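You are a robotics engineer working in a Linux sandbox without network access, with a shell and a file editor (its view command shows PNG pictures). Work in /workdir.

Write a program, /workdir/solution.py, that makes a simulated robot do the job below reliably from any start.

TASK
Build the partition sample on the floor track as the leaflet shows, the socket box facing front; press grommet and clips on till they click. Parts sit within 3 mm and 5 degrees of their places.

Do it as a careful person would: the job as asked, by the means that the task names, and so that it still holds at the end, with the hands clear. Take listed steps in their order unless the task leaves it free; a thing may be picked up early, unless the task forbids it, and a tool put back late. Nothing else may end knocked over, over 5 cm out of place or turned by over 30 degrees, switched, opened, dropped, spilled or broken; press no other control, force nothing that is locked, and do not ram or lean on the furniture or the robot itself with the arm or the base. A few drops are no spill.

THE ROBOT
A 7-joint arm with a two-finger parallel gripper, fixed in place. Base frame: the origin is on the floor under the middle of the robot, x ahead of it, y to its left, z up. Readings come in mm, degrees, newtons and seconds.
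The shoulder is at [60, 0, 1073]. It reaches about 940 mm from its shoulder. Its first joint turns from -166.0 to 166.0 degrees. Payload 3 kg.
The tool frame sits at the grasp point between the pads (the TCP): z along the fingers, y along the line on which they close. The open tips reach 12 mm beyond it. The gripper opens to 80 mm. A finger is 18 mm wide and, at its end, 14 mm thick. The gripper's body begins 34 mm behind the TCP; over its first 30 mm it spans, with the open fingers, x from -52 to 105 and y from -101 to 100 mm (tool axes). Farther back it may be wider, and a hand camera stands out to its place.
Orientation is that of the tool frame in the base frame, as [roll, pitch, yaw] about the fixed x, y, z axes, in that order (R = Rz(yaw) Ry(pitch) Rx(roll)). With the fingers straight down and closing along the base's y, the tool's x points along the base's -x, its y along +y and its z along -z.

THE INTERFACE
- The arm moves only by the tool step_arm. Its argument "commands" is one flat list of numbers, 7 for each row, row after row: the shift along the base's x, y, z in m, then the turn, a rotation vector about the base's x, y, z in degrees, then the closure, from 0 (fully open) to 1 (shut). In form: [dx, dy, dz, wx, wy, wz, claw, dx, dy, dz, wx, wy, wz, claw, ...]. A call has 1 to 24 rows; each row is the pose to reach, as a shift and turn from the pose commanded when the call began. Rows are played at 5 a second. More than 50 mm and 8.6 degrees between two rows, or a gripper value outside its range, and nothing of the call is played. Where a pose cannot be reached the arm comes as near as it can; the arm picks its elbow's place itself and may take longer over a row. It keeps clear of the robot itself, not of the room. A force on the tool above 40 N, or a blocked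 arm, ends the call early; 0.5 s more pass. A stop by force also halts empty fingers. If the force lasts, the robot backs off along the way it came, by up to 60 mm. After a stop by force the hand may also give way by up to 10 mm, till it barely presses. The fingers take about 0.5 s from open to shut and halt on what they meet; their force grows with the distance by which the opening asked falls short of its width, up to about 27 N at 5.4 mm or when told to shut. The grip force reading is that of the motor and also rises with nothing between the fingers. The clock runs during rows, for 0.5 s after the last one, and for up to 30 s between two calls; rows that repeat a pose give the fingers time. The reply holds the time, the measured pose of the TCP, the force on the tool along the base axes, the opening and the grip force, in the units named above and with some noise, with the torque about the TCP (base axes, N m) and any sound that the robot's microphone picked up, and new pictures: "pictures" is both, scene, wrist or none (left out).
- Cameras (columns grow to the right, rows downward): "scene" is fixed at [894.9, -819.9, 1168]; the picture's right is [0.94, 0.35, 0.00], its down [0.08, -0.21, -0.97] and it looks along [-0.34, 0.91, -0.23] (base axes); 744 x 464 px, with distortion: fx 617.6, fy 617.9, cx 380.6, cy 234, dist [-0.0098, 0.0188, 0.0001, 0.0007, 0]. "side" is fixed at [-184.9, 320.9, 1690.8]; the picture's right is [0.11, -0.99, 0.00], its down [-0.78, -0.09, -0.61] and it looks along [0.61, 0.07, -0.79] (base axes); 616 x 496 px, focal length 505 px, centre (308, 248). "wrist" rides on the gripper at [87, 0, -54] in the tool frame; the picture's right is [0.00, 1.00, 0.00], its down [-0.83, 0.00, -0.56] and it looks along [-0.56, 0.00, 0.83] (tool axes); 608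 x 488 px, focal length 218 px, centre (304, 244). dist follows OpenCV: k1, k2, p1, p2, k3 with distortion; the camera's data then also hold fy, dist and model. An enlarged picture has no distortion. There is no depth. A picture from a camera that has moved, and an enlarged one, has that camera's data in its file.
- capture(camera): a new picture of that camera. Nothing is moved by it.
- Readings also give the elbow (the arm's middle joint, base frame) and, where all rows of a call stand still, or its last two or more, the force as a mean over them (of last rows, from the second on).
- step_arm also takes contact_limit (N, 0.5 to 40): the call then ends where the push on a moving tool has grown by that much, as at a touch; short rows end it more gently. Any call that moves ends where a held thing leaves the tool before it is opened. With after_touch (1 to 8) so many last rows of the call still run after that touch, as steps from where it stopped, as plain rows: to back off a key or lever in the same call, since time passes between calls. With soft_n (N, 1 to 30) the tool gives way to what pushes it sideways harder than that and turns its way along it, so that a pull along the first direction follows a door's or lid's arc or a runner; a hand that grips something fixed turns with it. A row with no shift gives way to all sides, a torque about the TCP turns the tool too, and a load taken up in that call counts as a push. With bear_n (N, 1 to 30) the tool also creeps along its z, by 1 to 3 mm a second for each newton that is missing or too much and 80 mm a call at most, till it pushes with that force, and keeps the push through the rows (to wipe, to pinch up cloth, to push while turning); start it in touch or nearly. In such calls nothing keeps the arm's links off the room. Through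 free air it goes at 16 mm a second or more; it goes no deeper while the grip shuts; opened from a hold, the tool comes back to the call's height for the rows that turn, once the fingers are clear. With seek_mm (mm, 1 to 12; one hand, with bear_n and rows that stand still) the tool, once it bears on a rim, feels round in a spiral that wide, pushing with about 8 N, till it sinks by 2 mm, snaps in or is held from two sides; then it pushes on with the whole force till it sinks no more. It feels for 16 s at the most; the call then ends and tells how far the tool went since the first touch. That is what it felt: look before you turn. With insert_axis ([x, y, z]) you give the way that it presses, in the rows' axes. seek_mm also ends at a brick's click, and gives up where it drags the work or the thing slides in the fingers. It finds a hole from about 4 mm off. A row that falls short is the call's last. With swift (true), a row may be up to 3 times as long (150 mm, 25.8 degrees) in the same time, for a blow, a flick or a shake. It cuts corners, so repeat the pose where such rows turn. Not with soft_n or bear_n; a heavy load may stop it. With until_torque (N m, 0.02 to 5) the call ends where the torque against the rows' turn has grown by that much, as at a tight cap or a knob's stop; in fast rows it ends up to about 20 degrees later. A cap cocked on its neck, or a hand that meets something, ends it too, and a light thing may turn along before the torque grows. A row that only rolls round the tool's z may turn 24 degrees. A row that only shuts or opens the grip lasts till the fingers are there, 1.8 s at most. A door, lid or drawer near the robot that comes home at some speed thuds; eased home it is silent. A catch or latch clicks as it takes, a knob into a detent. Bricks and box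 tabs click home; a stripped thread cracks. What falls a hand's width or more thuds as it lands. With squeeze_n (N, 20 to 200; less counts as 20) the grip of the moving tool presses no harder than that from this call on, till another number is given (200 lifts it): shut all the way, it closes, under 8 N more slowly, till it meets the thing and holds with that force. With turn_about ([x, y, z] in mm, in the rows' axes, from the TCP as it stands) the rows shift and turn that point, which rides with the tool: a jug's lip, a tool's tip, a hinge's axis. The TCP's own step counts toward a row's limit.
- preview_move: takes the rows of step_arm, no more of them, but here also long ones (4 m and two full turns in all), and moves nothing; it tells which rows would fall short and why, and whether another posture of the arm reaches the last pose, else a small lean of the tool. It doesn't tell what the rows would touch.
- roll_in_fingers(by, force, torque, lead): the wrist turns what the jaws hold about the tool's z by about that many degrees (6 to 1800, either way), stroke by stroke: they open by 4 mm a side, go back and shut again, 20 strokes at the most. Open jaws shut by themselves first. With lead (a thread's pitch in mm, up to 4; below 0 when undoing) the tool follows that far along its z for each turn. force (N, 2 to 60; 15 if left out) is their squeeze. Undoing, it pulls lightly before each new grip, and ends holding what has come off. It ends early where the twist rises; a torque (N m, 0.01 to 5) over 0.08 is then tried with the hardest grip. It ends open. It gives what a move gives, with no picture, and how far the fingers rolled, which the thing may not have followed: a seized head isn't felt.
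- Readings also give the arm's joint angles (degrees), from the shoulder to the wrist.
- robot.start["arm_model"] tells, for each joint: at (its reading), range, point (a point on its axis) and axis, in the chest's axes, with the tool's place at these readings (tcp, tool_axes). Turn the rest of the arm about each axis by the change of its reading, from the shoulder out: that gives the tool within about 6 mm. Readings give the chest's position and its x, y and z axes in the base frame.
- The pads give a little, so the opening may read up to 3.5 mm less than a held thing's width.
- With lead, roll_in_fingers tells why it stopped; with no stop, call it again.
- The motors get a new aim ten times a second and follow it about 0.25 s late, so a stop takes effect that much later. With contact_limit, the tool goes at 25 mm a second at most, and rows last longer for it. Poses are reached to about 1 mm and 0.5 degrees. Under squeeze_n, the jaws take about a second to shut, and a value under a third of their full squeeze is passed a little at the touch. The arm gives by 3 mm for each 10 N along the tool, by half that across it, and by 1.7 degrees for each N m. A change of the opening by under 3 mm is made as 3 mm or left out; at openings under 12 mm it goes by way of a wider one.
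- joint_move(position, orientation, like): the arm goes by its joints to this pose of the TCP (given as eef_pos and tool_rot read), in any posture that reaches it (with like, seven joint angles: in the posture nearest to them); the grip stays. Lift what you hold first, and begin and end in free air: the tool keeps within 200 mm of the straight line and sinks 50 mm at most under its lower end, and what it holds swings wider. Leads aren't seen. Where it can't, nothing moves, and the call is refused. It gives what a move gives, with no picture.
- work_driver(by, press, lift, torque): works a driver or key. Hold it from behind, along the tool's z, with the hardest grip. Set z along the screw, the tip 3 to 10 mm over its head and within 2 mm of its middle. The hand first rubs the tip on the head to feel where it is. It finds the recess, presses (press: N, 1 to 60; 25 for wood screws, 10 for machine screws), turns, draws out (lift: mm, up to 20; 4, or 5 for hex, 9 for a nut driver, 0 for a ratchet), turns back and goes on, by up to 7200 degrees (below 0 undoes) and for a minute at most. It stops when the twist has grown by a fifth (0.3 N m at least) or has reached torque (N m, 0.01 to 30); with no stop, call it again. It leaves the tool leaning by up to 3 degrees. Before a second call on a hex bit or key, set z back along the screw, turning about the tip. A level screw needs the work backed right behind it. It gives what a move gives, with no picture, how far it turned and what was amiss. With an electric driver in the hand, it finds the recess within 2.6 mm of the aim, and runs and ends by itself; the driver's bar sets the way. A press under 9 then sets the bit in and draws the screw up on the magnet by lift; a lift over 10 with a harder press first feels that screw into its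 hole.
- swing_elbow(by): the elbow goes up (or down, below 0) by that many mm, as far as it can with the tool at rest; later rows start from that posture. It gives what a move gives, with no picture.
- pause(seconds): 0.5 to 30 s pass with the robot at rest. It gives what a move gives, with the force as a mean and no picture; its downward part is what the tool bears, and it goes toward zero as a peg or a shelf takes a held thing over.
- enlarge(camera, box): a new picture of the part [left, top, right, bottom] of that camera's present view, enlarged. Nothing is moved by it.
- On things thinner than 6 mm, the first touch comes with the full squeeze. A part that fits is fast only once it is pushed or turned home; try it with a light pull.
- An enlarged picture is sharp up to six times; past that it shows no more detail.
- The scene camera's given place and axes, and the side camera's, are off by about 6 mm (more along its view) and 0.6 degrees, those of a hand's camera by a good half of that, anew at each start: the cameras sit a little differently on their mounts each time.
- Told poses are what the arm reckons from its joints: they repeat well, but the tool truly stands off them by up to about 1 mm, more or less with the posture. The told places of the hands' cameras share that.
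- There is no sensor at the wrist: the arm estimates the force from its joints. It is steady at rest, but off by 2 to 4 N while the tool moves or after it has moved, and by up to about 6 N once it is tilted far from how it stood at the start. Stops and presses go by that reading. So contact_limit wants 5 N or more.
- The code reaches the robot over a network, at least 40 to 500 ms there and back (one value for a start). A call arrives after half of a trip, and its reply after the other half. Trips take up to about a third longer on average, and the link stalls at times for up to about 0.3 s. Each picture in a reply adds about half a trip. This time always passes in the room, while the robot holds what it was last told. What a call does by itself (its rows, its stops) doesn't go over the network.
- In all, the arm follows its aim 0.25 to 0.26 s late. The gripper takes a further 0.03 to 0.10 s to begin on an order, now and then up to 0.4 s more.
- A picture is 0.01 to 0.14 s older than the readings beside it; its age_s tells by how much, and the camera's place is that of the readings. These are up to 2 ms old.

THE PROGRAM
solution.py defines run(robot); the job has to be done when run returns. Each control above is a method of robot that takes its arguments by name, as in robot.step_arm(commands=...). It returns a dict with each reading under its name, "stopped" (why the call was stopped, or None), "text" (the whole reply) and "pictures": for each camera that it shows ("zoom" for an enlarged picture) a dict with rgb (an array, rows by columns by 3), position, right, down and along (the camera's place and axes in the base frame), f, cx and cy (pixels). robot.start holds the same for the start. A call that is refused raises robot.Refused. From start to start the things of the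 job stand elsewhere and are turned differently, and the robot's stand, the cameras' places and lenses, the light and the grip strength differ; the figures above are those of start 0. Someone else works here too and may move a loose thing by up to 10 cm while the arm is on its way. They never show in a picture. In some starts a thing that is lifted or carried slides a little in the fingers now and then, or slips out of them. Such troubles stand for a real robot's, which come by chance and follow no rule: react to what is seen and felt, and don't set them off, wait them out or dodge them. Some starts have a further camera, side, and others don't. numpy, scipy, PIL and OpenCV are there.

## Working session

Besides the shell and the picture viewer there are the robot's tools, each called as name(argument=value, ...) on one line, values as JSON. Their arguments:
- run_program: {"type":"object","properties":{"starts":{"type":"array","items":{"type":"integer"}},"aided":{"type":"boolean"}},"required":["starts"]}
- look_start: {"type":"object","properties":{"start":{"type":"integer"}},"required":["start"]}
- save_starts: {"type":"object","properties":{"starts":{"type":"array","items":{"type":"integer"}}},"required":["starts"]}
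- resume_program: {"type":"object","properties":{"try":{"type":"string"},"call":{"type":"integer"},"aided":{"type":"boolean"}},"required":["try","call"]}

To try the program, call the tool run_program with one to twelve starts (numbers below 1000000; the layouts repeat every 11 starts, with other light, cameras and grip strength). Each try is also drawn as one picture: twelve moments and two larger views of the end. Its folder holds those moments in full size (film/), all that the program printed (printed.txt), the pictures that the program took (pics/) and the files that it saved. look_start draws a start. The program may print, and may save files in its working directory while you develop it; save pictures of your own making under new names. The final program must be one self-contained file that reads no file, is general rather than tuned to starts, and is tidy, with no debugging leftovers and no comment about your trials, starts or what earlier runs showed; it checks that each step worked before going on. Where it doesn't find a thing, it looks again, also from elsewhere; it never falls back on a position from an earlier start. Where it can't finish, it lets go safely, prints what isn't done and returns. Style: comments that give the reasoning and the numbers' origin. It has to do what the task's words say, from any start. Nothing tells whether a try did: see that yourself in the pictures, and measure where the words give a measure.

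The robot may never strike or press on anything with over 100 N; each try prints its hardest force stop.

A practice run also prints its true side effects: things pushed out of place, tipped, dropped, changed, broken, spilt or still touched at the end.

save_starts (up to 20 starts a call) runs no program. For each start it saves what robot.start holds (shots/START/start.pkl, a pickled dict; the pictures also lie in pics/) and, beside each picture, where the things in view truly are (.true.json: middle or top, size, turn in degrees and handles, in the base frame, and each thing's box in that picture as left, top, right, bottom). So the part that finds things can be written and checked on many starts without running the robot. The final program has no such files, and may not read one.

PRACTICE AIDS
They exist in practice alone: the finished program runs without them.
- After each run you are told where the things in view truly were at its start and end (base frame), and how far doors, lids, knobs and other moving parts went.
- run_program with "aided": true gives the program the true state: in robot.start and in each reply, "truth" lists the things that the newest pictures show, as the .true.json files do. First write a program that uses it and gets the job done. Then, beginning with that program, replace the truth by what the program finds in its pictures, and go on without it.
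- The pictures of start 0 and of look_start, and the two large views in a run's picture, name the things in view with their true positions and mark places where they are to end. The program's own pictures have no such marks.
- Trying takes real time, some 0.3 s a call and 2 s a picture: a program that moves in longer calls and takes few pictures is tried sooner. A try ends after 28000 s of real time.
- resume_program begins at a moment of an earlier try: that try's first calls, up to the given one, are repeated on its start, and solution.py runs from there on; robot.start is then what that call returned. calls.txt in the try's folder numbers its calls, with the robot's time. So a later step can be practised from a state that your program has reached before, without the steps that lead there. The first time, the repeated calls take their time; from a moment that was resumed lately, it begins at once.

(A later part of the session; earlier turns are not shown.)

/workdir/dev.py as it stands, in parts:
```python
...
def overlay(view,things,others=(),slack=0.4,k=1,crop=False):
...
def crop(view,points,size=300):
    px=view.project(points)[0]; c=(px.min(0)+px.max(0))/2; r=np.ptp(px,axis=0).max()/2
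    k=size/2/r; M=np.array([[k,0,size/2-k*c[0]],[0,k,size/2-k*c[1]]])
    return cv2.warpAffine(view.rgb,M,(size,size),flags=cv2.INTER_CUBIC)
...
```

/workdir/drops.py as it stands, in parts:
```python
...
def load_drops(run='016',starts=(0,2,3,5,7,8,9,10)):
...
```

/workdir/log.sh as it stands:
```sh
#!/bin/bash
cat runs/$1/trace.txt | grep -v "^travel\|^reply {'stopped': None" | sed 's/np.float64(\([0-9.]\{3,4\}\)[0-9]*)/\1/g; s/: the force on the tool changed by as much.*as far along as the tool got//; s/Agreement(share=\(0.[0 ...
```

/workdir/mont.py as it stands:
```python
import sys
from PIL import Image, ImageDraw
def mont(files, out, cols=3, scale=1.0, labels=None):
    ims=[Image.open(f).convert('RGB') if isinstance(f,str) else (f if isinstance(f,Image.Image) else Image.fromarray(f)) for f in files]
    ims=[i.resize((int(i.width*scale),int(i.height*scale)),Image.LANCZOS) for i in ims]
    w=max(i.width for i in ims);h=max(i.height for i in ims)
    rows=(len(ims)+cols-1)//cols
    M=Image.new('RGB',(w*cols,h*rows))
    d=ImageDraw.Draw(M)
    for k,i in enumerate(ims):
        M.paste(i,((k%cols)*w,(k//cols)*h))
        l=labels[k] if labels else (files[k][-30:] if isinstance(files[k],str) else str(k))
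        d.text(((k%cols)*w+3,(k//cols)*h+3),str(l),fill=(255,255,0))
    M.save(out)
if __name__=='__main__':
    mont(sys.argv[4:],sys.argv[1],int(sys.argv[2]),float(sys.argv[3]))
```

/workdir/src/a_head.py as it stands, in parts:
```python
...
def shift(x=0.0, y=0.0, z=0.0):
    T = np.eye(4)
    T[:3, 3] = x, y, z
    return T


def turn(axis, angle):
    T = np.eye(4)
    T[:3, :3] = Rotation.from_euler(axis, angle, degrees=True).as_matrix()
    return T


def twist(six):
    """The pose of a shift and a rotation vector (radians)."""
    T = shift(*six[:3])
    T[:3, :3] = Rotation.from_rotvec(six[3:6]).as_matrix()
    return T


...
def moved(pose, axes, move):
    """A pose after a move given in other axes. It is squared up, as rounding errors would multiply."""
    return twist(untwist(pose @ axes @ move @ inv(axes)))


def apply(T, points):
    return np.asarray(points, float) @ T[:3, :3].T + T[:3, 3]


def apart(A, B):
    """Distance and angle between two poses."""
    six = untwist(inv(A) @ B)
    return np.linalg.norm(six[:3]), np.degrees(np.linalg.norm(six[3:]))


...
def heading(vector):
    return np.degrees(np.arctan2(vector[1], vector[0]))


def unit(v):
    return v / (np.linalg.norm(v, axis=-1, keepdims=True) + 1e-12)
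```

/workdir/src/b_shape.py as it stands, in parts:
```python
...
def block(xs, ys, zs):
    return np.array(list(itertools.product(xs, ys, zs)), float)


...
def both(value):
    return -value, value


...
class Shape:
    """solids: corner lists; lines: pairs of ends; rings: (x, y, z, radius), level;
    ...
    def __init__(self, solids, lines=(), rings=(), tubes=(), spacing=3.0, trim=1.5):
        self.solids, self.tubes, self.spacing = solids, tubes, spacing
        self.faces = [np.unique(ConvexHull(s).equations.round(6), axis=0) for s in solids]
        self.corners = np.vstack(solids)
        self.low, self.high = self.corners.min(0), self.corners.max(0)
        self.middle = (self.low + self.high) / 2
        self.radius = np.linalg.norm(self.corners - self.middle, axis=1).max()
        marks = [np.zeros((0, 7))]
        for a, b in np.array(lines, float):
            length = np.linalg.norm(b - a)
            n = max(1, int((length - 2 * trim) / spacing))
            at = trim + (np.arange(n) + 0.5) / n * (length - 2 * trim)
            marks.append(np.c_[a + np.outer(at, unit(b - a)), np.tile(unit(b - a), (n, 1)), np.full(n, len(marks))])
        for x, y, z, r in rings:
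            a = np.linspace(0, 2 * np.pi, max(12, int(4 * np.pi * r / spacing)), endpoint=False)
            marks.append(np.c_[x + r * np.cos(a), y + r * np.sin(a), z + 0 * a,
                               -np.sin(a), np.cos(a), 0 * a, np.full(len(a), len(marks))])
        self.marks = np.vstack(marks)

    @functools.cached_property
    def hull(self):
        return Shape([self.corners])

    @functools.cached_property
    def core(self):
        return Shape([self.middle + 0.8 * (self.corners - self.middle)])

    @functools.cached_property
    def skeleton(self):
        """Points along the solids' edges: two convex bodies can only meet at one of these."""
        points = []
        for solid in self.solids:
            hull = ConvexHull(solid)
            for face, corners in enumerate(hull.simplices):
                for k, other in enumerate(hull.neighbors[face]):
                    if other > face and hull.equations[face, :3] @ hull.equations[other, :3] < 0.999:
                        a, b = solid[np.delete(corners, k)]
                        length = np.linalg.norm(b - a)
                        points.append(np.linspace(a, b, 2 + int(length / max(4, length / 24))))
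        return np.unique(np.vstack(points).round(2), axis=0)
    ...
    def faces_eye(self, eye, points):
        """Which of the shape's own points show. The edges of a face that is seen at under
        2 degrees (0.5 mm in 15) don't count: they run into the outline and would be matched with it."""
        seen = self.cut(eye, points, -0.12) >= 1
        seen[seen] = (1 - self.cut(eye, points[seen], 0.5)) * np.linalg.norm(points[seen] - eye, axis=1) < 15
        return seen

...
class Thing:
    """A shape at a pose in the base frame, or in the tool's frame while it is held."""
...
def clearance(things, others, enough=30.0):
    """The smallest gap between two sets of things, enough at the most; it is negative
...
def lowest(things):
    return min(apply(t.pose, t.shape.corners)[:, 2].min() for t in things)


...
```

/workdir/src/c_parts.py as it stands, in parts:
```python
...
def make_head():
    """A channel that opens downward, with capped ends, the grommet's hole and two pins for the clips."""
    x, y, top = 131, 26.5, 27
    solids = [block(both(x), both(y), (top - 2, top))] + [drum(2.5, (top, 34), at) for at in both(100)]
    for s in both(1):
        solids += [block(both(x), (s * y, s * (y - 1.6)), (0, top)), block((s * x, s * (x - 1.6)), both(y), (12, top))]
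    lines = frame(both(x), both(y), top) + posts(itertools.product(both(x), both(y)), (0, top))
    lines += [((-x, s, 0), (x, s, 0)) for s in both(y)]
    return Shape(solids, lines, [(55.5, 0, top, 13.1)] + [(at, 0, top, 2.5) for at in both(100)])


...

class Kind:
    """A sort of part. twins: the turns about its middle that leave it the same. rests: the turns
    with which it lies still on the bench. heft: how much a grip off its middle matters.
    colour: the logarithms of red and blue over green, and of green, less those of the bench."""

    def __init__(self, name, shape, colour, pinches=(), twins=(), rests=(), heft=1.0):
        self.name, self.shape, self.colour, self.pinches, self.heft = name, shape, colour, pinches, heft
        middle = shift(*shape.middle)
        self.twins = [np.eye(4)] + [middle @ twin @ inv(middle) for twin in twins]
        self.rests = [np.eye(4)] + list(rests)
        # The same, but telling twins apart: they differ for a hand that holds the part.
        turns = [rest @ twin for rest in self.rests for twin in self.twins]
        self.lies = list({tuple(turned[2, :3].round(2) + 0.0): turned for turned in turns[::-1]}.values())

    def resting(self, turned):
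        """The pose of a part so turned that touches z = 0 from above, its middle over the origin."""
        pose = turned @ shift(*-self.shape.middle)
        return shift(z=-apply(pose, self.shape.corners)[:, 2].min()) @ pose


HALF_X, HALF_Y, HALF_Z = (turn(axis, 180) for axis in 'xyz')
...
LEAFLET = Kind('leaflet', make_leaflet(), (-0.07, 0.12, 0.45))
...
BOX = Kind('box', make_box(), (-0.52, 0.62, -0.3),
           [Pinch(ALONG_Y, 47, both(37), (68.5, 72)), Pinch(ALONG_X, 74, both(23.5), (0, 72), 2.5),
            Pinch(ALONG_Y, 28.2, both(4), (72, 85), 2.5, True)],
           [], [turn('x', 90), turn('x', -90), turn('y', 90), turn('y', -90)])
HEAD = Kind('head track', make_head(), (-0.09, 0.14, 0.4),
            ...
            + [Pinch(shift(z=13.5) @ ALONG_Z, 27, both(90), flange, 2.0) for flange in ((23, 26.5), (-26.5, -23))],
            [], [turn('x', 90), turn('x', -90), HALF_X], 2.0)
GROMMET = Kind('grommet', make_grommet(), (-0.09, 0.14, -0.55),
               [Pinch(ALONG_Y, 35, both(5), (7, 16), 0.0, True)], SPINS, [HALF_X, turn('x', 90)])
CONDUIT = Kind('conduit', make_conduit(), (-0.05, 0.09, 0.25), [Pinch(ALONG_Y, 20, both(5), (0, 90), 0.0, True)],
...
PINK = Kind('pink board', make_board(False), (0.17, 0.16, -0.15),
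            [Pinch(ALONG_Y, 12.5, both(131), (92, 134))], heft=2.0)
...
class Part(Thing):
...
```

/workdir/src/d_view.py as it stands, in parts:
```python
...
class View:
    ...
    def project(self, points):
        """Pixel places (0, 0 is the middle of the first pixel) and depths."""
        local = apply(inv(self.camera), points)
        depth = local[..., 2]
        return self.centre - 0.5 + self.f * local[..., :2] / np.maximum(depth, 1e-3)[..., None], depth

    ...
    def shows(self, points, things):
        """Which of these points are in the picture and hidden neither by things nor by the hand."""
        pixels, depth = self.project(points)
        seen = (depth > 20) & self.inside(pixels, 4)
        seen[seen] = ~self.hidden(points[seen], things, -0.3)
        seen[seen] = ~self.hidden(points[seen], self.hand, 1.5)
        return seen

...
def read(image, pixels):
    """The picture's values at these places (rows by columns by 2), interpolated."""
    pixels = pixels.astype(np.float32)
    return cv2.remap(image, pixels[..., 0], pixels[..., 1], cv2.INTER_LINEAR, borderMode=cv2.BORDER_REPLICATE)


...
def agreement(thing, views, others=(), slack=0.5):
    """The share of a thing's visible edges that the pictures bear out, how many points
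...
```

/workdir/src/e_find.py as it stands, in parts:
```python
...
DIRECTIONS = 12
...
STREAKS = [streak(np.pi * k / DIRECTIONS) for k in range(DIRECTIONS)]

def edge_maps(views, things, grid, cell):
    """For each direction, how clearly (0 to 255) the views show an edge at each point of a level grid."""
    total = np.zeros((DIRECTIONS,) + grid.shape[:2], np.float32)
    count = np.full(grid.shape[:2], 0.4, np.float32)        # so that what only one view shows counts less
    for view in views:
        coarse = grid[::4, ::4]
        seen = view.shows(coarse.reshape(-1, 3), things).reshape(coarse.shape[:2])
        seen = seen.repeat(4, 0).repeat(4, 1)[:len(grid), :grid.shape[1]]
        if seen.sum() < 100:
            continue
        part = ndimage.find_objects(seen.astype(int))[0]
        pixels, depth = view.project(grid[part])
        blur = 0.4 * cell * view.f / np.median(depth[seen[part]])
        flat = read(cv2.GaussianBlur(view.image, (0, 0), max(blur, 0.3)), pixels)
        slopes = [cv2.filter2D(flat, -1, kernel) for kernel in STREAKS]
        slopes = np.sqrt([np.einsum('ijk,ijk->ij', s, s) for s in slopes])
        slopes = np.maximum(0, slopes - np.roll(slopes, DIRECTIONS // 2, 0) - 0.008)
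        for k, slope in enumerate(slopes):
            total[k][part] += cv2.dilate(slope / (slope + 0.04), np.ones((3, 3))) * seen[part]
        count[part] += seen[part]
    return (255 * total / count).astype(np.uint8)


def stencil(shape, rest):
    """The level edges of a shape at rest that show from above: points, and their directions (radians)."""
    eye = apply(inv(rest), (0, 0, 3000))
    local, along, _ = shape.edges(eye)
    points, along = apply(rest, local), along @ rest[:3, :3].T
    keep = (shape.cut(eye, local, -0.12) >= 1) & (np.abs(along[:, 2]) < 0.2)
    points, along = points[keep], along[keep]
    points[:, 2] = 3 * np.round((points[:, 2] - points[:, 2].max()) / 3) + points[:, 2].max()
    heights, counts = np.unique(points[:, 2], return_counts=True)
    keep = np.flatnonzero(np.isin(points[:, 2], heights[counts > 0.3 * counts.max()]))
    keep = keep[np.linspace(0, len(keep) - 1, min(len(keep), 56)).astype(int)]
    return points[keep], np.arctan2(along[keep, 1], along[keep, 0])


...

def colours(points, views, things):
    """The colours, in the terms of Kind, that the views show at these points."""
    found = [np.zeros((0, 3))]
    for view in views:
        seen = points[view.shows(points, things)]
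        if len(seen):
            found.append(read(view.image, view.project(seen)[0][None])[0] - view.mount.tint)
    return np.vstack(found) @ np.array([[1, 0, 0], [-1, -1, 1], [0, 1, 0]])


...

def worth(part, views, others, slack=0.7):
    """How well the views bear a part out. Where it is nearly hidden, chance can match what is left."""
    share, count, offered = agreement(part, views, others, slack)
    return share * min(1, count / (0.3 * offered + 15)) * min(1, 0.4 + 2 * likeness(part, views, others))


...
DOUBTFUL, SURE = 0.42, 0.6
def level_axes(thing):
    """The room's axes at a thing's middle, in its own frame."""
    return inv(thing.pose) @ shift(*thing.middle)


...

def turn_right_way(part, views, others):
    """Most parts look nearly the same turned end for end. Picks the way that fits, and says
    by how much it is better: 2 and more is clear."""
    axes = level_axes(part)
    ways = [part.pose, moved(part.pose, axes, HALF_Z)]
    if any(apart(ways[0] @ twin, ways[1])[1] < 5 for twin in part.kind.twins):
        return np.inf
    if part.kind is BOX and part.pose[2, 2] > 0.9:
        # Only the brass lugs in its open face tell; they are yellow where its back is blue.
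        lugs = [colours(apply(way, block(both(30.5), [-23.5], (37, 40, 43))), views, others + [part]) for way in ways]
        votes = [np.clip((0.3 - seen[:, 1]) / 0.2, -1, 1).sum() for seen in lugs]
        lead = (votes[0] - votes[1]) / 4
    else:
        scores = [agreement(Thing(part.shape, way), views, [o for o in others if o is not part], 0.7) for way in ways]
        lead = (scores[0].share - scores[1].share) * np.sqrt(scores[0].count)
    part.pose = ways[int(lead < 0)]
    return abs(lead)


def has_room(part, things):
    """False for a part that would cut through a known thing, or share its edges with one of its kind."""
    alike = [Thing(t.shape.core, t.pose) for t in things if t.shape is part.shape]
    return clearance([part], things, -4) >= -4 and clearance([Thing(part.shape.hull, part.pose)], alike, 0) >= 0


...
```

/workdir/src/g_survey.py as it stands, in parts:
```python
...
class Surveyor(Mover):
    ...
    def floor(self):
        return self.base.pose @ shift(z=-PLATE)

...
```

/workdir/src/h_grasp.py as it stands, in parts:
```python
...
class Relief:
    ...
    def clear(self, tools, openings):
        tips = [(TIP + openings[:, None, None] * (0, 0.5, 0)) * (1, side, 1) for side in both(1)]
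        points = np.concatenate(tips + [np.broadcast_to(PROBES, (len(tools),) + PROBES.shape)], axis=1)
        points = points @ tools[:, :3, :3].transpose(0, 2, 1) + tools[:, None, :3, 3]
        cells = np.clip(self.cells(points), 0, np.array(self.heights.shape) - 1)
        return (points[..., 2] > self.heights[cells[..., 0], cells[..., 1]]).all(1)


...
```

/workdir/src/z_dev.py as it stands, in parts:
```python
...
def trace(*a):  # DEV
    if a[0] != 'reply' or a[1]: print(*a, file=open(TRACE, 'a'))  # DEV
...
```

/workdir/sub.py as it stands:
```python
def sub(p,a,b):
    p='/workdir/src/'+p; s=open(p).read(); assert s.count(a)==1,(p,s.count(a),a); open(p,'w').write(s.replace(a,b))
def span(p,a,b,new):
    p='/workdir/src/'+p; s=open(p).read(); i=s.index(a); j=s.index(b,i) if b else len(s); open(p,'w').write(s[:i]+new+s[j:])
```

```bash
cd /workdir; python3 - <<'E'
from sub import *
span('e_find.py',"def edge_maps(","def stencil(",'''def streaks(image):
    """For each direction, how clearly (0 to 1) an edge runs that way. A speck has edges every way, which cancel."""
    slopes = [cv2.filter2D(image, -1, kernel) for kernel in STREAKS]
    slopes = np.sqrt([np.einsum('ijk,ijk->ij', s, s) for s in slopes])
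    slopes = np.maximum(0, slopes - np.roll(slopes, DIRECTIONS // 2, 0) - 0.008)
    return slopes / (slopes + 0.04)


def edge_maps(views, things, grid, cell):
    """For each direction, how clearly (0 to 255) the views show an edge at each point of a level grid."""
    total = np.zeros((DIRECTIONS,) + grid.shape[:2], np.float32)
    count = np.full(grid.shape[:2], 0.4, np.float32)        # so that what only one view shows counts less
    for view in views:
        coarse = grid[::4, ::4]
        seen = view.shows(coarse.reshape(-1, 3), things).reshape(coarse.shape[:2])
        seen = seen.repeat(4, 0).repeat(4, 1)[:len(grid), :grid.shape[1]]
        if seen.sum() < 100:
            continue
        part = ndimage.find_objects(seen.astype(int))[0]
        pixels, depth = view.project(grid[part])
        blur = 0.4 * cell * view.f / np.median(depth[seen[part]])
        for k, edges in enumerate(streaks(read(cv2.GaussianBlur(view.image, (0, 0), max(blur, 0.3)), pixels))):
            total[k][part] += cv2.dilate(edges, np.ones((3, 3))) * seen[part]
        count[part] += seen[part]
    return (255 * total / count).astype(np.uint8)


''')
span('e_find.py',"def colours(","def worth(",'''def hues(values, mount):
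    """A picture's values in the terms of Kind.colour."""
    return (values - mount.tint) @ np.array([[1, 0, 0], [-1, -1, 1], [0, 1, 0]])


def colours(points, views, things):
    """The colours that the views show at these points."""
    found = [np.zeros((0, 3))]
    for view in views:
        seen = points[view.shows(points, things)]
        if len(seen):
            found.append(hues(read(view.image, view.project(seen)[0][None])[0], view.mount))
    return np.vstack(found)


def resemblance(seen, colour):
    """1 for the same colour. Shade changes the brightness much, and a strong colour more than a pale one."""
    hue = 0.07 + 0.22 * np.hypot(*colour[:2])
    return np.exp(-0.5 * (((seen - colour) / (hue, hue, 0.45)) ** 2).sum(-1))


def likeness(part, views, others):
    """The share of a part's outline that is filled with its own colour."""
    if part.kind.colour is None:
        return 1.0
    seen = colours(apply(part.pose, part.shape.inner), views, [o for o in others if o is not part])
    return float(resemblance(seen, part.kind.colour).sum() / (len(seen) + 1))


''')
sub('b_shape.py',"""        self.radius = np.linalg.norm(self.corners - self.middle, axis=1).max()
""","""        self.radius = np.linalg.norm(self.corners - self.middle, axis=1).max()
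        self.inner = np.vstack([share * solid + (1 - share) * solid.mean(0) for solid in solids for share in (0.4, 0.8)])
""")
E
cat > src/e_tumble.py <<'E'
# ---------------------------------------------------------------------------
# Finding a part that has fallen and may lean on something, any way round. A swarm
# of poses is scored on blurred pictures; the best breed as the pictures sharpen.
# ---------------------------------------------------------------------------

OUTLOOKS = unit(block(*[np.arange(-2, 3)] * 3)[np.abs(block(*[np.arange(-2, 3)] * 3)).max(1) == 2])
SQUARE_TURNS = np.array([twist(np.r_[0, 0, 0, vector]) for vector in Rotation.create_group('O').as_rotvec()])


@functools.lru_cache(maxsize=None)
def sketches(shape):
    """From each outlook: 36 points on the edges that show, and a second point 1 mm along the edge from each."""
    found = []
    for eye in shape.middle + 400 * OUTLOOKS:
        local, along, _ = shape.edges(eye)
        seen = np.flatnonzero(shape.faces_eye(eye, local) & (np.abs((unit(local - eye) * along).sum(1)) < 0.95))
        seen = seen[np.linspace(0, len(seen) - 1, 36).astype(int)]
        found.append(np.vstack([local[seen], local[seen] + along[seen]]))
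    return np.array(found, np.float32)


class Glimpse:
    """What a view shows of a kind of part: its colour, and the edges beside that colour."""

    def __init__(self, kind, view, things):
        self.shape, self.view = kind.shape, view
        colour = resemblance(hues(cv2.GaussianBlur(view.image, (0, 0), 1.5), view.mount), kind.colour).astype(np.float32)
        # Known things of much the same colour would draw the swarm, and so would the hand.
        alike = [t for t in things if isinstance(t, Part) and t.kind.colour and resemblance(np.array(t.kind.colour), kind.colour) > 0.1]
        for thing in alike + view.hand:
            for solid in thing.shape.solids:
                pixels, depth = view.project(apply(thing.pose, solid))
                if depth.min() > 10:
                    outline = cv2.convexHull(pixels.round().astype(np.int32))
                    cv2.fillConvexPoly(colour, outline, 0)
                    cv2.polylines(colour, [outline], True, 0, 7)
        self.colour = colour
        self.edges = streaks(view.image) * np.minimum(1, 0.1 + 2 * cv2.dilate(colour, np.ones((9, 9))))
        self.spread = None

    def blur(self, reach):
        """Lets each edge count for about reach pixels round it, and for the next directions."""
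        spread = np.maximum(self.edges, np.exp(-1.5 / reach) * np.maximum(np.roll(self.edges, 1, 0), np.roll(self.edges, -1, 0)))
        for layer in spread:
            for _ in range(int(2 * reach)):
                np.maximum(layer, np.exp(-1 / reach) * cv2.dilate(layer, np.ones((3, 3))), out=layer)
        self.spread = np.pad(spread, ((0, 0), (1, 1), (1, 1)))
        self.filled = np.pad(cv2.GaussianBlur(self.colour, (0, 0), reach / 2), 1)

    def cells(self, pixels):
        rows, columns = self.colour.shape
        return np.clip(pixels[..., 1] + 1, 0, rows + 1).astype(int), np.clip(pixels[..., 0] + 1, 0, columns + 1).astype(int)

    def score(self, poses):
        view, poses = self.view, (inv(self.view.camera) @ poses).astype(np.float32)
        eyes = -np.einsum('nij,ni->nj', poses[:, :3, :3], poses[:, :3, 3]) - self.shape.middle

        def pixels(local):
            seen = local @ poses[:, :3, :3].transpose(0, 2, 1) + poses[:, None, :3, 3]
            return np.float32(view.centre) + np.float32(view.f) * seen[..., :2] / np.maximum(seen[..., 2:], 1)

        points, ahead = np.split(pixels(sketches(self.shape)[(eyes @ OUTLOOKS.T).argmax(1)]), 2, axis=1)
        ways = np.round(heading((ahead - points).T).T * DIRECTIONS / 180).astype(int) % DIRECTIONS
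        inner = self.shape.inner[np.linspace(0, len(self.shape.inner) - 1, 16).astype(int)].astype(np.float32)
        return self.spread[(ways, *self.cells(points))].mean(1) + 0.3 * self.filled[self.cells(pixels(inner))].mean(1)


def swarm(kind, views, things, floor, half):
    """The poses, any way up, at which a kind of part best matches the views, within half of floor's origin."""
    shape, random = kind.shape, np.random.default_rng(0)
    glimpses = [Glimpse(kind, view, things) for view in views]

    def stir(poses, way, angle):
        """Random moves about the middle; none ends in the bench."""
        moves = np.tile(np.eye(4), (len(poses), 1, 1))
        size = random.uniform(0.2, 1, (len(poses), 1))
        moves[:, :3, :3] = Rotation.from_rotvec(random.normal(0, angle, (len(poses), 3)) * size, degrees=True).as_matrix()
        moves[:, :3, 3] = random.normal(0, way, (len(poses), 3)) * size
        poses = poses @ shift(*shape.middle) @ moves @ shift(*-shape.middle)
        poses[:, 2, 3] -= np.minimum(0, (poses[:, 2, :3] @ shape.corners.T).min(1) + poses[:, 2, 3] - floor[2, 3])
        return poses

    def score(poses):
        return np.concatenate([sum(g.score(some) for g in glimpses) for some in np.array_split(poses, 1 + len(poses) // 2000)])

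    # The swarm starts where the views agree on the part's colour and on edges.
    spots = apply(floor, block(np.arange(-half[0], half[0], 8), np.arange(-half[1], half[1], 8), range(8, 180, 8)))
    chance = np.ones(len(spots))
    for g in glimpses:
        pixels, depth = g.view.project(spots)
        sign = cv2.GaussianBlur(g.colour + g.edges.max(0), (0, 0), 0.25 * shape.radius * g.view.f / np.median(depth))
        chance *= np.pad(sign, 1, constant_values=2 * np.median(sign))[g.cells(pixels)] ** (6 / len(views))
    poses = np.tile(np.eye(4), (30000, 1, 1))
    poses[:, :3, :3] = Rotation.random(len(poses), random).as_matrix()
    poses[:, :3, 3] = random.choice(spots, len(poses), p=chance / chance.sum())
    poses = stir(poses @ shift(*-shape.middle), 4, 1)
    for reach, count, rounds in STAGES:
        for g in glimpses:
            g.blur(reach)
        scores = score(poses)
        best = np.argsort(-scores)[:count]
        poses, scores = poses[best], scores[best]
        for _ in range(rounds):
            young = stir(poses.repeat(3000 // count, 0), reach, np.degrees(1.3 * reach / shape.radius)).reshape(count, -1, 4, 4)
            marks = score(young.reshape(-1, 4, 4)).reshape(count, -1)
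            better = marks.max(1) > scores
            poses[better], scores[better] = young[better, marks.argmax(1)[better]], marks.max(1)[better]
    return poses[np.argsort(-scores)], np.sort(scores)[::-1] / len(views)


STAGES = (10, 500, 10), (5, 150, 10), (2, 50, 8)
E
cat > t31.py <<'E'
from drops import *
sel=[int(a) for a in sys.argv[1:]]
for k,d in enumerate(load_drops()):
    if sel and k not in sel or not d['truth']: continue
    t=time.time(); kind=d['kind']; tr=d['truth']
    P,S=swarm(kind,d['views'],d['things'],d['spot'],(220,220))
    err=np.linalg.norm(P[:,:3,:3]@kind.shape.middle+P[:,:3,3]-tr['centre'],axis=1); tilt=np.degrees(np.arccos(np.clip(P[:,2,2],-1,1)))
    good=np.flatnonzero(err<8)
    print(k,d['name'],'off %.0f'%np.linalg.norm((tr['centre']-d['spot'][:3,3])[:2]),'best err %.1f tilt %.0f/%d s %.2f'%(err[0],tilt[0],tr['tilt'],S[0]),'first good',good[:1],'n',len(good),'%.0fs'%(time.time()-t),flush=True)
E
(timeout 560 python3 t31.py $(seq 0 2 35) > v/o1.txt 2>&1 &); timeout 560 python3 t31.py $(seq 1 2 35) > v/o2.txt 2>&1; sleep 10; sort -n v/o1.txt v/o2.txt
```

```text
0 grommet off 1 best err 1.7 tilt 2/0 s 1.00 first good [0] n 47 6s
1 conduit off 106 best err 1.5 tilt 90/90 s 1.12 first good [0] n 50 6s
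2 green board off 208 best err 2.6 tilt 90/90 s 0.92 first good [0] n 24 6s
3 pink board off 96 best err 1.7 tilt 99/99 s 1.08 first good [0] n 49 5s
4 left clip off 149 best err 2.6 tilt 86/90 s 0.88 first good [0] n 50 5s
5 green board off 353 best err 398.9 tilt 104/170 s 0.24 first good [] n 0 6s
6 pink board off 3 best err 30.7 tilt 165/3 s 0.43 first good [] n 0 5s
8 right stud off 242 best err 331.1 tilt 91/90 s 0.64 first good [] n 0 5s
9 wool off 103 best err 0.7 tilt 90/90 s 1.02 first good [0] n 50 5s
10 socket box off 62 best err 1.7 tilt 1/0 s 0.93 first good [0] n 50 6s
11 head track off 2 best err 5.3 tilt 1/0 s 1.05 first good [0] n 17 6s
12 conduit off 4 best err 3.2 tilt 180/0 s 1.06 first good [0] n 47 6s
13 head track off 62 best err 1.2 tilt 165/164 s 0.89 first good [0] n 11 6s
14 conduit off 7 best err 0.9 tilt 180/0 s 1.04 first good [0] n 49 5s
15 green board off 93 best err 0.6 tilt 104/104 s 0.98 first good [0] n 50 6s
16 pink board off 22 best err 5.7 tilt 11/16 s 0.66 first good [0] n 5 6s
17 left clip off 120 best err 0.9 tilt 93/90 s 0.85 first good [0] n 50 5s
18 right stud off 72 best err 4.1 tilt 91/90 s 0.85 first good [0] n 7 6s
19 socket box off 91 best err 0.9 tilt 27/28 s 0.91 first good [0] n 50 6s
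20 head track off 11 best err 1.2 tilt 175/0 s 1.01 first good [0] n 16 7s
21 grommet off 13 best err 0.7 tilt 1/0 s 0.96 first good [0] n 47 6s
22 conduit off 65 best err 1.0 tilt 90/90 s 1.15 first good [0] n 50 6s
23 head track off 168 best err 1.6 tilt 161/164 s 0.98 first good [0] n 25 7s
24 grommet off 135 best err 7.1 tilt 176/0 s 0.92 first good [0] n 41 6s
25 conduit off 29 best err 282.5 tilt 90/50 s 0.64 first good [] n 0 5s
26 green board off 92 best err 1.0 tilt 96/96 s 0.98 first good [0] n 49 6s
27 pink board off 76 best err 1.4 tilt 105/105 s 0.94 first good [0] n 50 6s
28 left clip off 11 best err 0.7 tilt 13/12 s 1.03 first good [0] n 49 5s
29 green board off 345 best err 155.7 tilt 72/90 s 0.25 first good [] n 0 6s
30 pink board off 67 best err 0.7 tilt 3/4 s 0.74 first good [0] n 41 6s
31 grommet off 3 best err 251.6 tilt 115/22 s 0.62 first good [] n 0 6s
32 conduit off 2 best err 2.6 tilt 179/0 s 1.08 first good [0] n 50 5s
33 green board off 5 best err 1.2 tilt 0/0 s 0.74 first good [0] n 16 5s
34 pink board off 15 best err 21.6 tilt 22/3 s 0.48 first good [] n 0 5s
35 left clip off 120 best err 2.7 tilt 179/180 s 0.85 first good [0] n 50 5s
```

```bash
cd /workdir; cat > src/e_tumble.py <<'E'
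# ---------------------------------------------------------------------------
# Finding a part that has fallen and may lean on something, any way round. A swarm
# of poses is scored on blurred pictures; the best breed as the pictures sharpen.
# ---------------------------------------------------------------------------

OUTLOOKS = unit(np.array([way for way in itertools.product(range(-2, 3), repeat=3) if np.abs(way).max() == 2]))
BREEDING = (10, 500, 10), (5, 150, 10), (2, 50, 8)        # the blur in pixels (about mm), the poses kept, the rounds


@functools.lru_cache(maxsize=None)
def sketches(shape):
    """From each outlook: 36 points on the edges that show, and a second point 1 mm along the edge from each."""
    found = []
    for eye in shape.middle + 400 * OUTLOOKS:
        local, along, _ = shape.edges(eye)
        seen = np.flatnonzero(shape.faces_eye(eye, local) & (np.abs((unit(local - eye) * along).sum(1)) < 0.95))
        seen = seen[np.linspace(0, len(seen) - 1, 36).astype(int)]
        found.append(np.vstack([local[seen], local[seen] + along[seen]]))
    return np.array(found, np.float32)


class Glimpse:
    """What a view shows of a kind of part: its colour, and the edges beside that colour."""

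    def __init__(self, kind, view, things):
        self.shape, self.view = kind.shape, view
        colour = resemblance(hues(cv2.GaussianBlur(view.image, (0, 0), 1.5), view.mount), kind.colour).astype(np.float32)
        gate = np.minimum(1, 0.1 + 2 * cv2.dilate(colour, np.ones((9, 9))))
        # The hand, the leaflet's drawings and known parts of much the same colour would draw the swarm.
        alike = [t for t in things if isinstance(t, Part) and t.kind.colour and resemblance(np.array(t.kind.colour), kind.colour) > 0.3]
        for thing in alike + view.hand + [t for t in things if t.shape is LEAFLET.shape]:
            for solid in thing.shape.solids:
                pixels, depth = view.project(apply(thing.pose, solid))
                if depth.min() > 10:
                    outline = cv2.convexHull(pixels.round().astype(np.int32))
                    cv2.fillConvexPoly(colour, outline, 0)
                    cv2.polylines(gate, [outline], True, 0.1, 5)
                    if thing not in alike:
                        cv2.fillConvexPoly(gate, outline, 0.1)
        self.colour, self.edges = colour, streaks(view.image) * gate
        self.spread = self.filled = None

    def blur(self, reach):
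        """Lets each edge count for about reach pixels round it, and for the next directions."""
        beside = np.maximum(np.roll(self.edges, 1, 0), np.roll(self.edges, -1, 0))
        spread = np.maximum(self.edges, np.float32(np.exp(-1.5 / reach)) * beside)
        for layer, _ in itertools.product(spread, range(2 * reach)):
            np.maximum(layer, np.float32(np.exp(-1 / reach)) * cv2.dilate(layer, np.ones((3, 3))), out=layer)
        self.spread = np.pad(spread, ((0, 0), (1, 1), (1, 1)))
        self.filled = np.pad(cv2.GaussianBlur(self.colour, (0, 0), reach / 2), 1)

    def cells(self, pixels):
        """Rows and columns in a picture with a rim of one pixel, which stands for all that is outside."""
        return tuple(np.clip(pixels[..., 1 - k] + 1, 0, size + 1).astype(int) for k, size in enumerate(self.colour.shape))

    def score(self, poses):
        view, poses = self.view, (inv(self.view.camera) @ poses).astype(np.float32)
        eyes = -np.einsum('nij,ni->nj', poses[:, :3, :3], poses[:, :3, 3]) - self.shape.middle

        def pixels(local):
            seen = local @ poses[:, :3, :3].transpose(0, 2, 1) + poses[:, None, :3, 3]
            return np.float32(view.centre) + np.float32(view.f) * seen[..., :2] / np.maximum(seen[..., 2:], 1)

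        points, ahead = np.split(pixels(sketches(self.shape)[(eyes @ OUTLOOKS.T).argmax(1)]), 2, axis=1)
        ways = np.round(heading((ahead - points).T).T * DIRECTIONS / 180).astype(int) % DIRECTIONS
        inner = self.shape.inner[np.linspace(0, len(self.shape.inner) - 1, 16).astype(int)].astype(np.float32)
        return self.spread[(ways, *self.cells(points))].mean(1) + 0.3 * self.filled[self.cells(pixels(inner))].mean(1)


def swarm(kind, views, things, floor, half, last):
    """The poses at which a kind of part best matches the views: one swarm within half (mm) of
    floor's origin, and one that starts straight under the pose that the part had last."""
    shape, random = kind.shape, np.random.default_rng(0)
    glimpses = [Glimpse(kind, view, things) for view in views]

    def stir(poses, way, angle):
        """Random moves about the middle; none ends in the bench."""
        moves = np.tile(np.eye(4), (len(poses), 1, 1))
        size = random.uniform(0.2, 1, (len(poses), 1))
        moves[:, :3, :3] = Rotation.from_rotvec(random.normal(0, angle, (len(poses), 3)) * size, degrees=True).as_matrix()
        moves[:, :3, 3] = random.normal(0, way, (len(poses), 3)) * size
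        poses = poses @ shift(*shape.middle) @ moves @ shift(*-shape.middle)
        poses[:, 2, 3] -= np.minimum(0, (poses[:, 2, :3] @ shape.corners.T).min(1) + poses[:, 2, 3] - floor[2, 3])
        return poses

    def score(poses):
        return np.concatenate([sum(g.score(some) for g in glimpses) for some in np.array_split(poses, 1 + len(poses) // 2000)])

    def breed(poses, reach, count, rounds):
        scores = score(poses)
        poses, scores = poses[np.argsort(-scores)[:count]], np.sort(scores)[::-1][:count]
        for _ in range(rounds):
            young = stir(poses.repeat(3000 // count, 0), reach, np.degrees(1.3 * reach / shape.radius))
            marks = score(young).reshape(count, -1)
            better = marks.max(1) > scores
            poses[better] = young.reshape(count, -1, 4, 4)[better, marks.argmax(1)[better]]
            scores[better] = marks.max(1)[better]
        return poses[np.argsort(-scores)]

    # The first starts where the views agree on the part's colour and on edges.
    spots = apply(floor, block(range(-half, half, 8), range(-half, half, 8), range(8, 180, 8)))
    chance = np.ones(len(spots))
    for g in glimpses:
        pixels, depth = g.view.project(spots)
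        sign = cv2.GaussianBlur(g.colour + g.edges.max(0), (0, 0), 0.25 * shape.radius * g.view.f / np.median(depth))
        chance *= np.pad(sign, 1, constant_values=2 * np.median(sign))[g.cells(pixels)] ** (6 / len(views))
    poses = np.tile(np.eye(4), (30000, 1, 1))
    poses[:, :3, :3] = Rotation.random(len(poses), random).as_matrix()
    poses[:, :3, 3] = random.choice(spots, len(poses), p=chance / chance.sum())
    swarms = [stir(poses @ shift(*-shape.middle), 4, 1)]
    if last is not None:
        fallen = np.array([shift(z=z) @ last for z in np.linspace(floor[2, 3] - last[2, 3] - 30, 0, 100)])
        swarms.append(stir(fallen.repeat(100, 0), 25, 12))
    for stage in BREEDING:
        for g in glimpses:
            g.blur(stage[0])
        swarms = [breed(poses, *stage) for poses in swarms]
    return [pose for poses in swarms for pose in distinct(kind, poses)[:3]]


def distinct(kind, poses):
    """These poses but for those that are much like an earlier one, whichever way round."""
    found = []
    for pose in poses:
        ways = [pose @ way @ twin for way in kind.lookalikes for twin in kind.twins]
        if all(np.linalg.norm(apply(way - other, kind.shape.corners), axis=1).max() > 12 for way in ways for other in found):
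            found.append(pose)
    return found


def fit_freely(part, views, others):
    """Fits a part that may lie any way, and picks which way round. It says by how much that is better: 2 and more is clear."""
    options = [Part(part.kind, part.pose @ way) for way in part.kind.lookalikes]
    for option in options:
        fit([(option, shift(*part.shape.middle), (4, 4, 4, 5, 5, 5))], views, others, (3, 2, 1.2, 0.7, 0.4))
    seen = [agreement(option, views, others, 0.7) for option in options]
    ranks = np.argsort([-one.share for one in seen])
    part.pose = options[ranks[0]].pose
    return (seen[ranks[0]].share - seen[ranks[1]].share) * np.sqrt(seen[ranks[0]].count) if len(ranks) > 1 else np.inf


def hunt_fallen(kind, views, things, floor, half, last):
    """Parts of a kind, in any pose, that the views seem to show clear of the known things, the surest first."""
    parts = [Part(kind, pose) for pose in distinct(kind, swarm(kind, views, things, floor, half, last))]
    for part in parts:
        fit_freely(part, views, things)
    scores = [worth(part, views, things) * has_room(part, things) for part in parts]
    trace('fallen', kind.name, np.round(scores, 2))  # DEV
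    return [parts[i] for i in np.argsort(scores)[::-1] if scores[i] > DOUBTFUL]


E
python3 - <<'E'
from sub import *
sub('c_parts.py',"""
    def resting(self, turned):""","""
    @functools.cached_property
    def lookalikes(self):
        \"\"\"The square turns about its middle that leave its outline much the same, one of each set of twins.\"\"\"
        size, middle, found = self.shape.high - self.shape.low, shift(*self.shape.middle), []
        for vector in sorted(Rotation.create_group('O').as_rotvec(), key=np.linalg.norm):
            way = middle @ twist(np.r_[0, 0, 0, vector]) @ inv(middle)
            if np.abs(np.abs(way[:3, :3] @ size) - size).max() < 15 and all(
                    apart(way @ twin, other)[1] > 5 for twin in self.twins for other in found):
                found.append(way)
        return found

    def resting(self, turned):""")
E
cat > t31.py <<'E'
from drops import *
import dev
dev.trace=lambda *a:None
sel=[int(a) for a in sys.argv[1:]]
for k,d in enumerate(load_drops()):
    if sel and k not in sel or not d['truth']: continue
    t=time.time(); kind=d['kind']; tr=d['truth']
    last=shift(*d['spot'][:2,3]-d['home'][:2,3],150)@d['home']@turn('z',4)
    P=hunt_fallen(kind,d['views'],d['things'],d['spot'],220,last)
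    print(k,d['name'],'off %.0f tilt %d'%(np.linalg.norm((tr['centre']-d['spot'][:3,3])[:2]),tr['tilt']),*['| err %.1f tilt %.0f w %.2f'%(np.linalg.norm(p.middle-tr['centre']),np.degrees(np.arccos(np.clip(p.pose[2,2],-1,1))),worth(p,d['views'],d['things'])) for p in P[:3]],'lead %.1f'%fit_freely(P[0],d['views'],d['things']) if P else '','%.0fs'%(time.time()-t),flush=True)
    if P: pickle.dump(P[0].pose,open(f'v/fallen{k}.pkl','wb'))
E
(timeout 570 python3 t31.py $(seq 0 2 35) > v/o1.txt 2>&1 &); timeout 570 python3 t31.py $(seq 1 2 35) > v/o2.txt 2>&1; sleep 5; sort -n v/o1.txt v/o2.txt
```

```text
0 grommet off 1 tilt 0 | err 1.1 tilt 2 w 0.75 | err 1.3 tilt 1 w 0.75 lead 0.2 8s
1 conduit off 106 tilt 90 | err 1.0 tilt 90 w 0.84 | err 1.1 tilt 90 w 0.84 | err 1.0 tilt 90 w 0.84 lead inf 7s
2 green board off 208 tilt 90 | err 1.0 tilt 91 w 0.78 | err 1.0 tilt 91 w 0.78 | err 1.0 tilt 91 w 0.78 lead 3.2 9s
3 pink board off 96 tilt 99  9s
4 left clip off 149 tilt 90 | err 1.7 tilt 89 w 0.81 | err 1.7 tilt 88 w 0.81 lead 10.6 7s
5 green board off 353 tilt 170 | err 1.5 tilt 170 w 0.82 lead 1.2 9s
6 pink board off 3 tilt 3 | err 1.3 tilt 3 w 0.72 | err 7.4 tilt 177 w 0.65 | err 6.7 tilt 173 w 0.58 lead 0.0 9s
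8 right stud off 242 tilt 90 | err 13.3 tilt 87 w 0.47 lead 0.4 12s
9 wool off 103 tilt 90 | err 0.3 tilt 91 w 0.69 lead inf 6s
10 socket box off 62 tilt 0 | err 12.0 tilt 180 w 0.84 lead 0.0 7s
11 head track off 2 tilt 0 | err 1.0 tilt 1 w 0.87 | err 1.0 tilt 1 w 0.87 | err 1.0 tilt 1 w 0.87 lead 0.4 9s
12 conduit off 4 tilt 0 | err 0.9 tilt 180 w 0.82 | err 0.9 tilt 180 w 0.82 lead inf 5s
13 head track off 62 tilt 164 | err 1.4 tilt 165 w 0.74 | err 12.7 tilt 165 w 0.71 | err 14.7 tilt 165 w 0.68 lead 0.0 9s
14 conduit off 7 tilt 0 | err 0.8 tilt 180 w 0.82 | err 0.7 tilt 180 w 0.82 lead inf 5s
15 green board off 93 tilt 104 | err 0.7 tilt 104 w 0.85 | err 0.7 tilt 104 w 0.85 | err 0.7 tilt 104 w 0.85 lead 3.5 8s
16 pink board off 22 tilt 16 | err 5.7 tilt 169 w 0.58 | err 5.7 tilt 169 w 0.58 | err 14.5 tilt 169 w 0.54 lead 0.0 7s
17 left clip off 120 tilt 90 | err 0.8 tilt 90 w 0.84 lead 14.6 6s
18 right stud off 72 tilt 90  10s
19 socket box off 91 tilt 28 | err 12.9 tilt 151 w 0.67 lead 0.0 7s
20 head track off 11 tilt 0 | err 0.7 tilt 0 w 0.86 | err 0.7 tilt 0 w 0.86 | err 19.7 tilt 180 w 0.78 lead 1.1 10s
21 grommet off 13 tilt 0 | err 7.2 tilt 179 w 0.72 | err 7.9 tilt 152 w 0.63 | err 7.3 tilt 146 w 0.57 lead 0.2 7s
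22 conduit off 65 tilt 90 | err 0.6 tilt 90 w 0.88 | err 0.6 tilt 90 w 0.87 lead inf 5s
23 head track off 168 tilt 164 | err 1.3 tilt 163 w 0.84 | err 1.5 tilt 163 w 0.84 | err 1.3 tilt 163 w 0.84 lead 0.0 12s
24 grommet off 135 tilt 0 | err 7.3 tilt 179 w 0.72 lead 9.4 8s
25 conduit off 29 tilt 50 | err 0.6 tilt 50 w 0.86 | err 270.6 tilt 91 w 0.47 lead inf 5s
26 green board off 92 tilt 96 | err 0.8 tilt 95 w 0.86 | err 0.8 tilt 95 w 0.86 | err 0.8 tilt 95 w 0.86 lead 4.1 9s
27 pink board off 76 tilt 105  8s
28 left clip off 11 tilt 12 | err 0.3 tilt 13 w 0.80 lead 10.1 7s
29 green board off 345 tilt 90  8s
30 pink board off 67 tilt 4  7s
31 grommet off 3 tilt 22 | err 1.1 tilt 22 w 0.80 | err 1.2 tilt 20 w 0.79 lead 4.7 7s
32 conduit off 2 tilt 0 | err 2.1 tilt 180 w 0.83 lead inf 6s
33 green board off 5 tilt 0 | err 1.4 tilt 0 w 0.88 | err 1.4 tilt 0 w 0.88 lead 3.5 8s
34 pink board off 15 tilt 3 | err 1.7 tilt 3 w 0.75 | err 7.2 tilt 170 w 0.64 | err 14.9 tilt 164 w 0.54 lead 0.0 7s
35 left clip off 120 tilt 180 | err 2.4 tilt 180 w 0.77 | err 2.4 tilt 180 w 0.77 lead 9.6 7s
```

```bash
cd /workdir; python3 - <<'E'
from sub import *
span('c_parts.py',"class Kind:","        # The same, but telling",'''class Kind:
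    """A sort of part. twins: the turns about its middle that leave it the same. rests: the turns
    with which it lies still on the bench. heft: how much a grip off its middle matters. stub: how much
    of its height is a stub on top (or below, under 0), which its outline hardly shows.
    colour: the logarithms of red and blue over green, and of green, less those of the bench."""

    def __init__(self, name, shape, colour, pinches=(), twins=(), rests=(), heft=1.0, stub=0.0):
        self.name, self.shape, self.colour, self.pinches = name, shape, colour, pinches
        self.heft, self.stub = heft, stub
        middle = shift(*shape.middle)
        self.twins = [np.eye(4)] + [middle @ twin @ inv(middle) for twin in twins]
        self.rests = [np.eye(4)] + list(rests)
''')
sub('c_parts.py',"""        size, middle, found = self.shape.high - self.shape.low, shift(*self.shape.middle), []
""","""        size = self.shape.high - self.shape.low - (0, 0, abs(self.stub))
        middle, found = shift(*self.shape.middle) @ shift(z=-self.stub / 2), []
""")
sub('c_parts.py',"""[turn('x', 90), turn('x', -90), turn('y', 90), turn('y', -90)])""","""[turn('x', 90), turn('x', -90), turn('y', 90), turn('y', -90)], stub=13)""")
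sub('c_parts.py',"""[turn('x', 90), turn('x', -90), HALF_X], 2.0)""","""[turn('x', 90), turn('x', -90), HALF_X], 2.0, 7)""")
sub('c_parts.py',"""SPINS, [HALF_X, turn('x', 90)])""","""SPINS, [HALF_X, turn('x', 90)], stub=-7)""")
sub('c_parts.py',"""    return Shape(solids, lines, [(55.5, 0, top, 13.1)] + [(at, 0, top, 2.5) for at in both(100)])""",
"""    return Shape(solids, lines, [(55.5, 0, z, 13.1) for z in (top, top - 2)] + [(at, 0, top, 2.5) for at in both(100)])""")
span('e_find.py',"def turn_right_way(","def has_room(",'''def lugs_show(box, views, others):
    """Only the brass lugs in its open face tell a box's front; they are yellow where its back is blue."""
    seen = colours(apply(box.pose, block(both(30.5), [-23.5], (37, 40, 43))), views, others + [box])
    return np.clip((0.3 - seen[:, 1]) / 0.2, -1, 1).sum() / 4


def turn_right_way(part, views, others):
    """Most parts look nearly the same turned end for end. Picks the way that fits, and says
    by how much it is better: 2 and more is clear."""
    ways = [Thing(part.shape, pose) for pose in (part.pose, moved(part.pose, level_axes(part), HALF_Z))]
    if part.kind is PINK or any(apart(part.pose @ twin, ways[1].pose)[1] < 5 for twin in part.kind.twins):
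        return np.inf
    if part.kind is BOX:
        lead = lugs_show(ways[0], views, others) - lugs_show(ways[1], views, others)
    else:
        scores = [agreement(way, views, others, 0.7) for way in ways]
        lead = (scores[0].share - scores[1].share) * np.sqrt(scores[0].count)
    part.pose = ways[int(lead < 0)].pose
    return abs(lead)


''')
span('e_tumble.py',"def fit_freely(",None,'''def lies_on(part, things, bench):
    """False for a part that would hang in the air, or be sunk in the bench or in something."""
    return abs(min(lowest([part]) - bench, clearance([part], things, 6))) < 4.5


def fit_freely(part, views, others, bench):
    """Fits a part that may lie any way and picks which way round, as turn_right_way does."""
    options = [Part(part.kind, part.pose @ way) for way in part.kind.lookalikes]
    for option in options:
        fit([(option, shift(*part.shape.middle), (4, 4, 4, 5, 5, 5))], views, others, (3, 2, 1.2, 0.7, 0.4))
    seen = [agreement(option, views, others, 0.7) for option in options]
    merits = np.array([one.share * np.sqrt(seen[0].count) + 2 * lies_on(option, others, bench) for one, option in zip(seen, options)])
    if part.kind is BOX:
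        merits += [np.clip(lugs_show(option, views, others), -1.5, 1.5) for option in options]
    part.pose = options[merits.argmax()].pose
    return np.inf if part.kind is PINK or len(merits) == 1 else merits.max() - np.sort(merits)[-2]


def hunt_fallen(kind, views, things, floor, half, last):
    """Parts of a kind, in any pose, that the views seem to show clear of the known things, the surest first."""
    parts = [Part(kind, pose) for pose in distinct(kind, swarm(kind, views, things, floor, half, last))]
    for part in parts:
        fit_freely(part, views, things, floor[2, 3])
    scores = [worth(part, views, things) * has_room(part, things) for part in parts]
    trace('fallen', kind.name, [(round(worth(part, views, things), 2), round(clearance([part], things, 6)), round(lowest([part]) - floor[2, 3]), part.middle.round()) for part in parts])  # DEV
    return [parts[i] for i in np.argsort(scores)[::-1] if scores[i] > DOUBTFUL]


''')
E
sed -i 's/^dev.trace=lambda \*a:None/if len(sys.argv)>12: dev.trace=lambda *a:None/; s/fit_freely(P\[0\],d\[.views.\],d\[.things.\])/fit_freely(P[0],d["views"],d["things"],d["bench"])/; s/P\[:3\]/P[:2]/' t31.py
python3 t31.py 3 27 30 18 10 19 21 24 13 16 | sed 's/np.float64//g; s/array//g' | cut -c1-330
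```

```text
fallen pink board [(0.81, -7, 1, ([505., 515., 761.])), (0.81, -7, 1, ([505., 515., 761.])), (0.56, -6, 10, ([505., 516., 765.])), (0.32, 0, 18, ([474., 488., 837.])), (0.27, -8, -5, ([481., 491., 816.])), (0.3, 4, 25, ([467., 479., 846.]))]
3 pink board off 96 tilt 99  7s
fallen box [(0.79, 4, 0, ([726., 458., 783.]))]
10 socket box off 62 tilt 0 | err 1.3 tilt 0 w 0.79 lead 0.3 5s
fallen head track [(0.76, 6, -1, ([270., 334., 757.])), (0.76, 6, -1, ([270., 334., 757.])), (0.76, 6, -1, ([270., 334., 757.])), (0.76, 6, -1, ([270., 334., 757.])), (0.61, 6, -1, ([276., 322., 757.]))]
13 head track off 62 tilt 164 | err 1.3 tilt 165 w 0.76 | err 1.3 tilt 165 w 0.76 lead 5.0 7s
fallen pink board [(0.58, 0, 18, ([464., 496., 826.])), (0.58, 0, 18, ([464., 496., 826.])), (0.54, 1, 18, ([472., 487., 825.]))]
16 pink board off 22 tilt 16 | err 5.7 tilt 169 w 0.58 | err 5.7 tilt 169 w 0.58 lead inf 6s
fallen stud [(0.7, -22, -1, ([620., 181., 758.])), (0.69, -22, -1, ([620., 181., 758.])), (0.46, -22, 2, ([623., 181., 767.])), (0.17, -22, 2, ([663., 161., 805.])), (0.24, -34, 5, ([733., 182., 810.])), (0.23, -16, 4, ([669., 188., 804.]))]
18 right stud off 72 tilt 90  7s
fallen box [(0.72, 0, -7, ([582.,  -0., 777.]))]
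19 socket box off 91 tilt 28 | err 13.2 tilt 154 w 0.72 lead 0.0 6s
fallen grommet [(0.71, 6, 0, ([ 517., -199.,  748.]))]
21 grommet off 13 tilt 0 | err 0.6 tilt 1 w 0.71 lead 1.7 4s
fallen grommet [(0.72, 6, 7, ([474., 680., 755.])), (0.36, 0, 1, ([482., 518., 760.])), (0.41, 0, -8, ([467., 535., 751.])), (0.38, 0, -9, ([448., 555., 749.]))]
24 grommet off 135 tilt 0 | err 7.3 tilt 179 w 0.72 lead 0.9 5s
fallen pink board [(0.85, -4, 0, ([232., 863., 763.])), (0.6, -12, 0, ([231., 863., 757.])), (0.23, -3, 2, ([192., 829., 812.])), (0.22, 2, 17, ([192., 830., 827.]))]
27 pink board off 76 tilt 105  6s
fallen pink board [(0.85, -5, 18, ([252., 648., 833.])), (0.85, -5, 18, ([252., 648., 833.])), (0.65, -5, 19, ([237., 663., 834.]))]
30 pink board off 67 tilt 4  6s
```

```bash
cd /workdir; cat > t32.py <<'E'
from drops import *
import dev
dev.trace=lambda *a:None; dev.has_room=lambda *a:True
sel=[int(a) for a in sys.argv[1:]]; rows=[]
for k,d in enumerate(load_drops()):
    if k not in sel: continue
    kind=d['kind']; last=shift(*d['spot'][:2,3]-d['home'][:2,3],150)@d['home']@turn('z',4)
    p=hunt_fallen(kind,d['views'],d['things'],d['spot'],220,last)[0]
    print(k,[(getattr(getattr(t,'kind',0),'name','rack' if t.shape is RACK else 'prop'),round(clearance([p],[t],6))) for t in d['things'] if clearance([p],[t],6)<5])
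    r=max(45,kind.shape.radius*1.15); P=p.middle+block(both(r),both(r),[0])*.75; row=[]
    for v in d['views'][:5]:
        keep=v.rgb; v.image; v.grain; v.rgb=overlay(v,[p],d['things'],.7); row.append(crop(v,P,300)); v.rgb=keep
    while len(row)<5: row.append(row[0]*0)
    rows.append(np.hstack(row))
cv2.imwrite('v/a.png',cv2.cvtColor(np.vstack(rows),cv2.COLOR_RGB2BGR))
E
python3 t32.py 3 16 18 19 24
```

```text
3 [('floor track', 0), ('leaflet', -1), ('prop', -7), ('clip', 0)]
16 [('floor track', 0)]
18 [('wool', -22)]
19 [('floor track', 0)]
24 []
```

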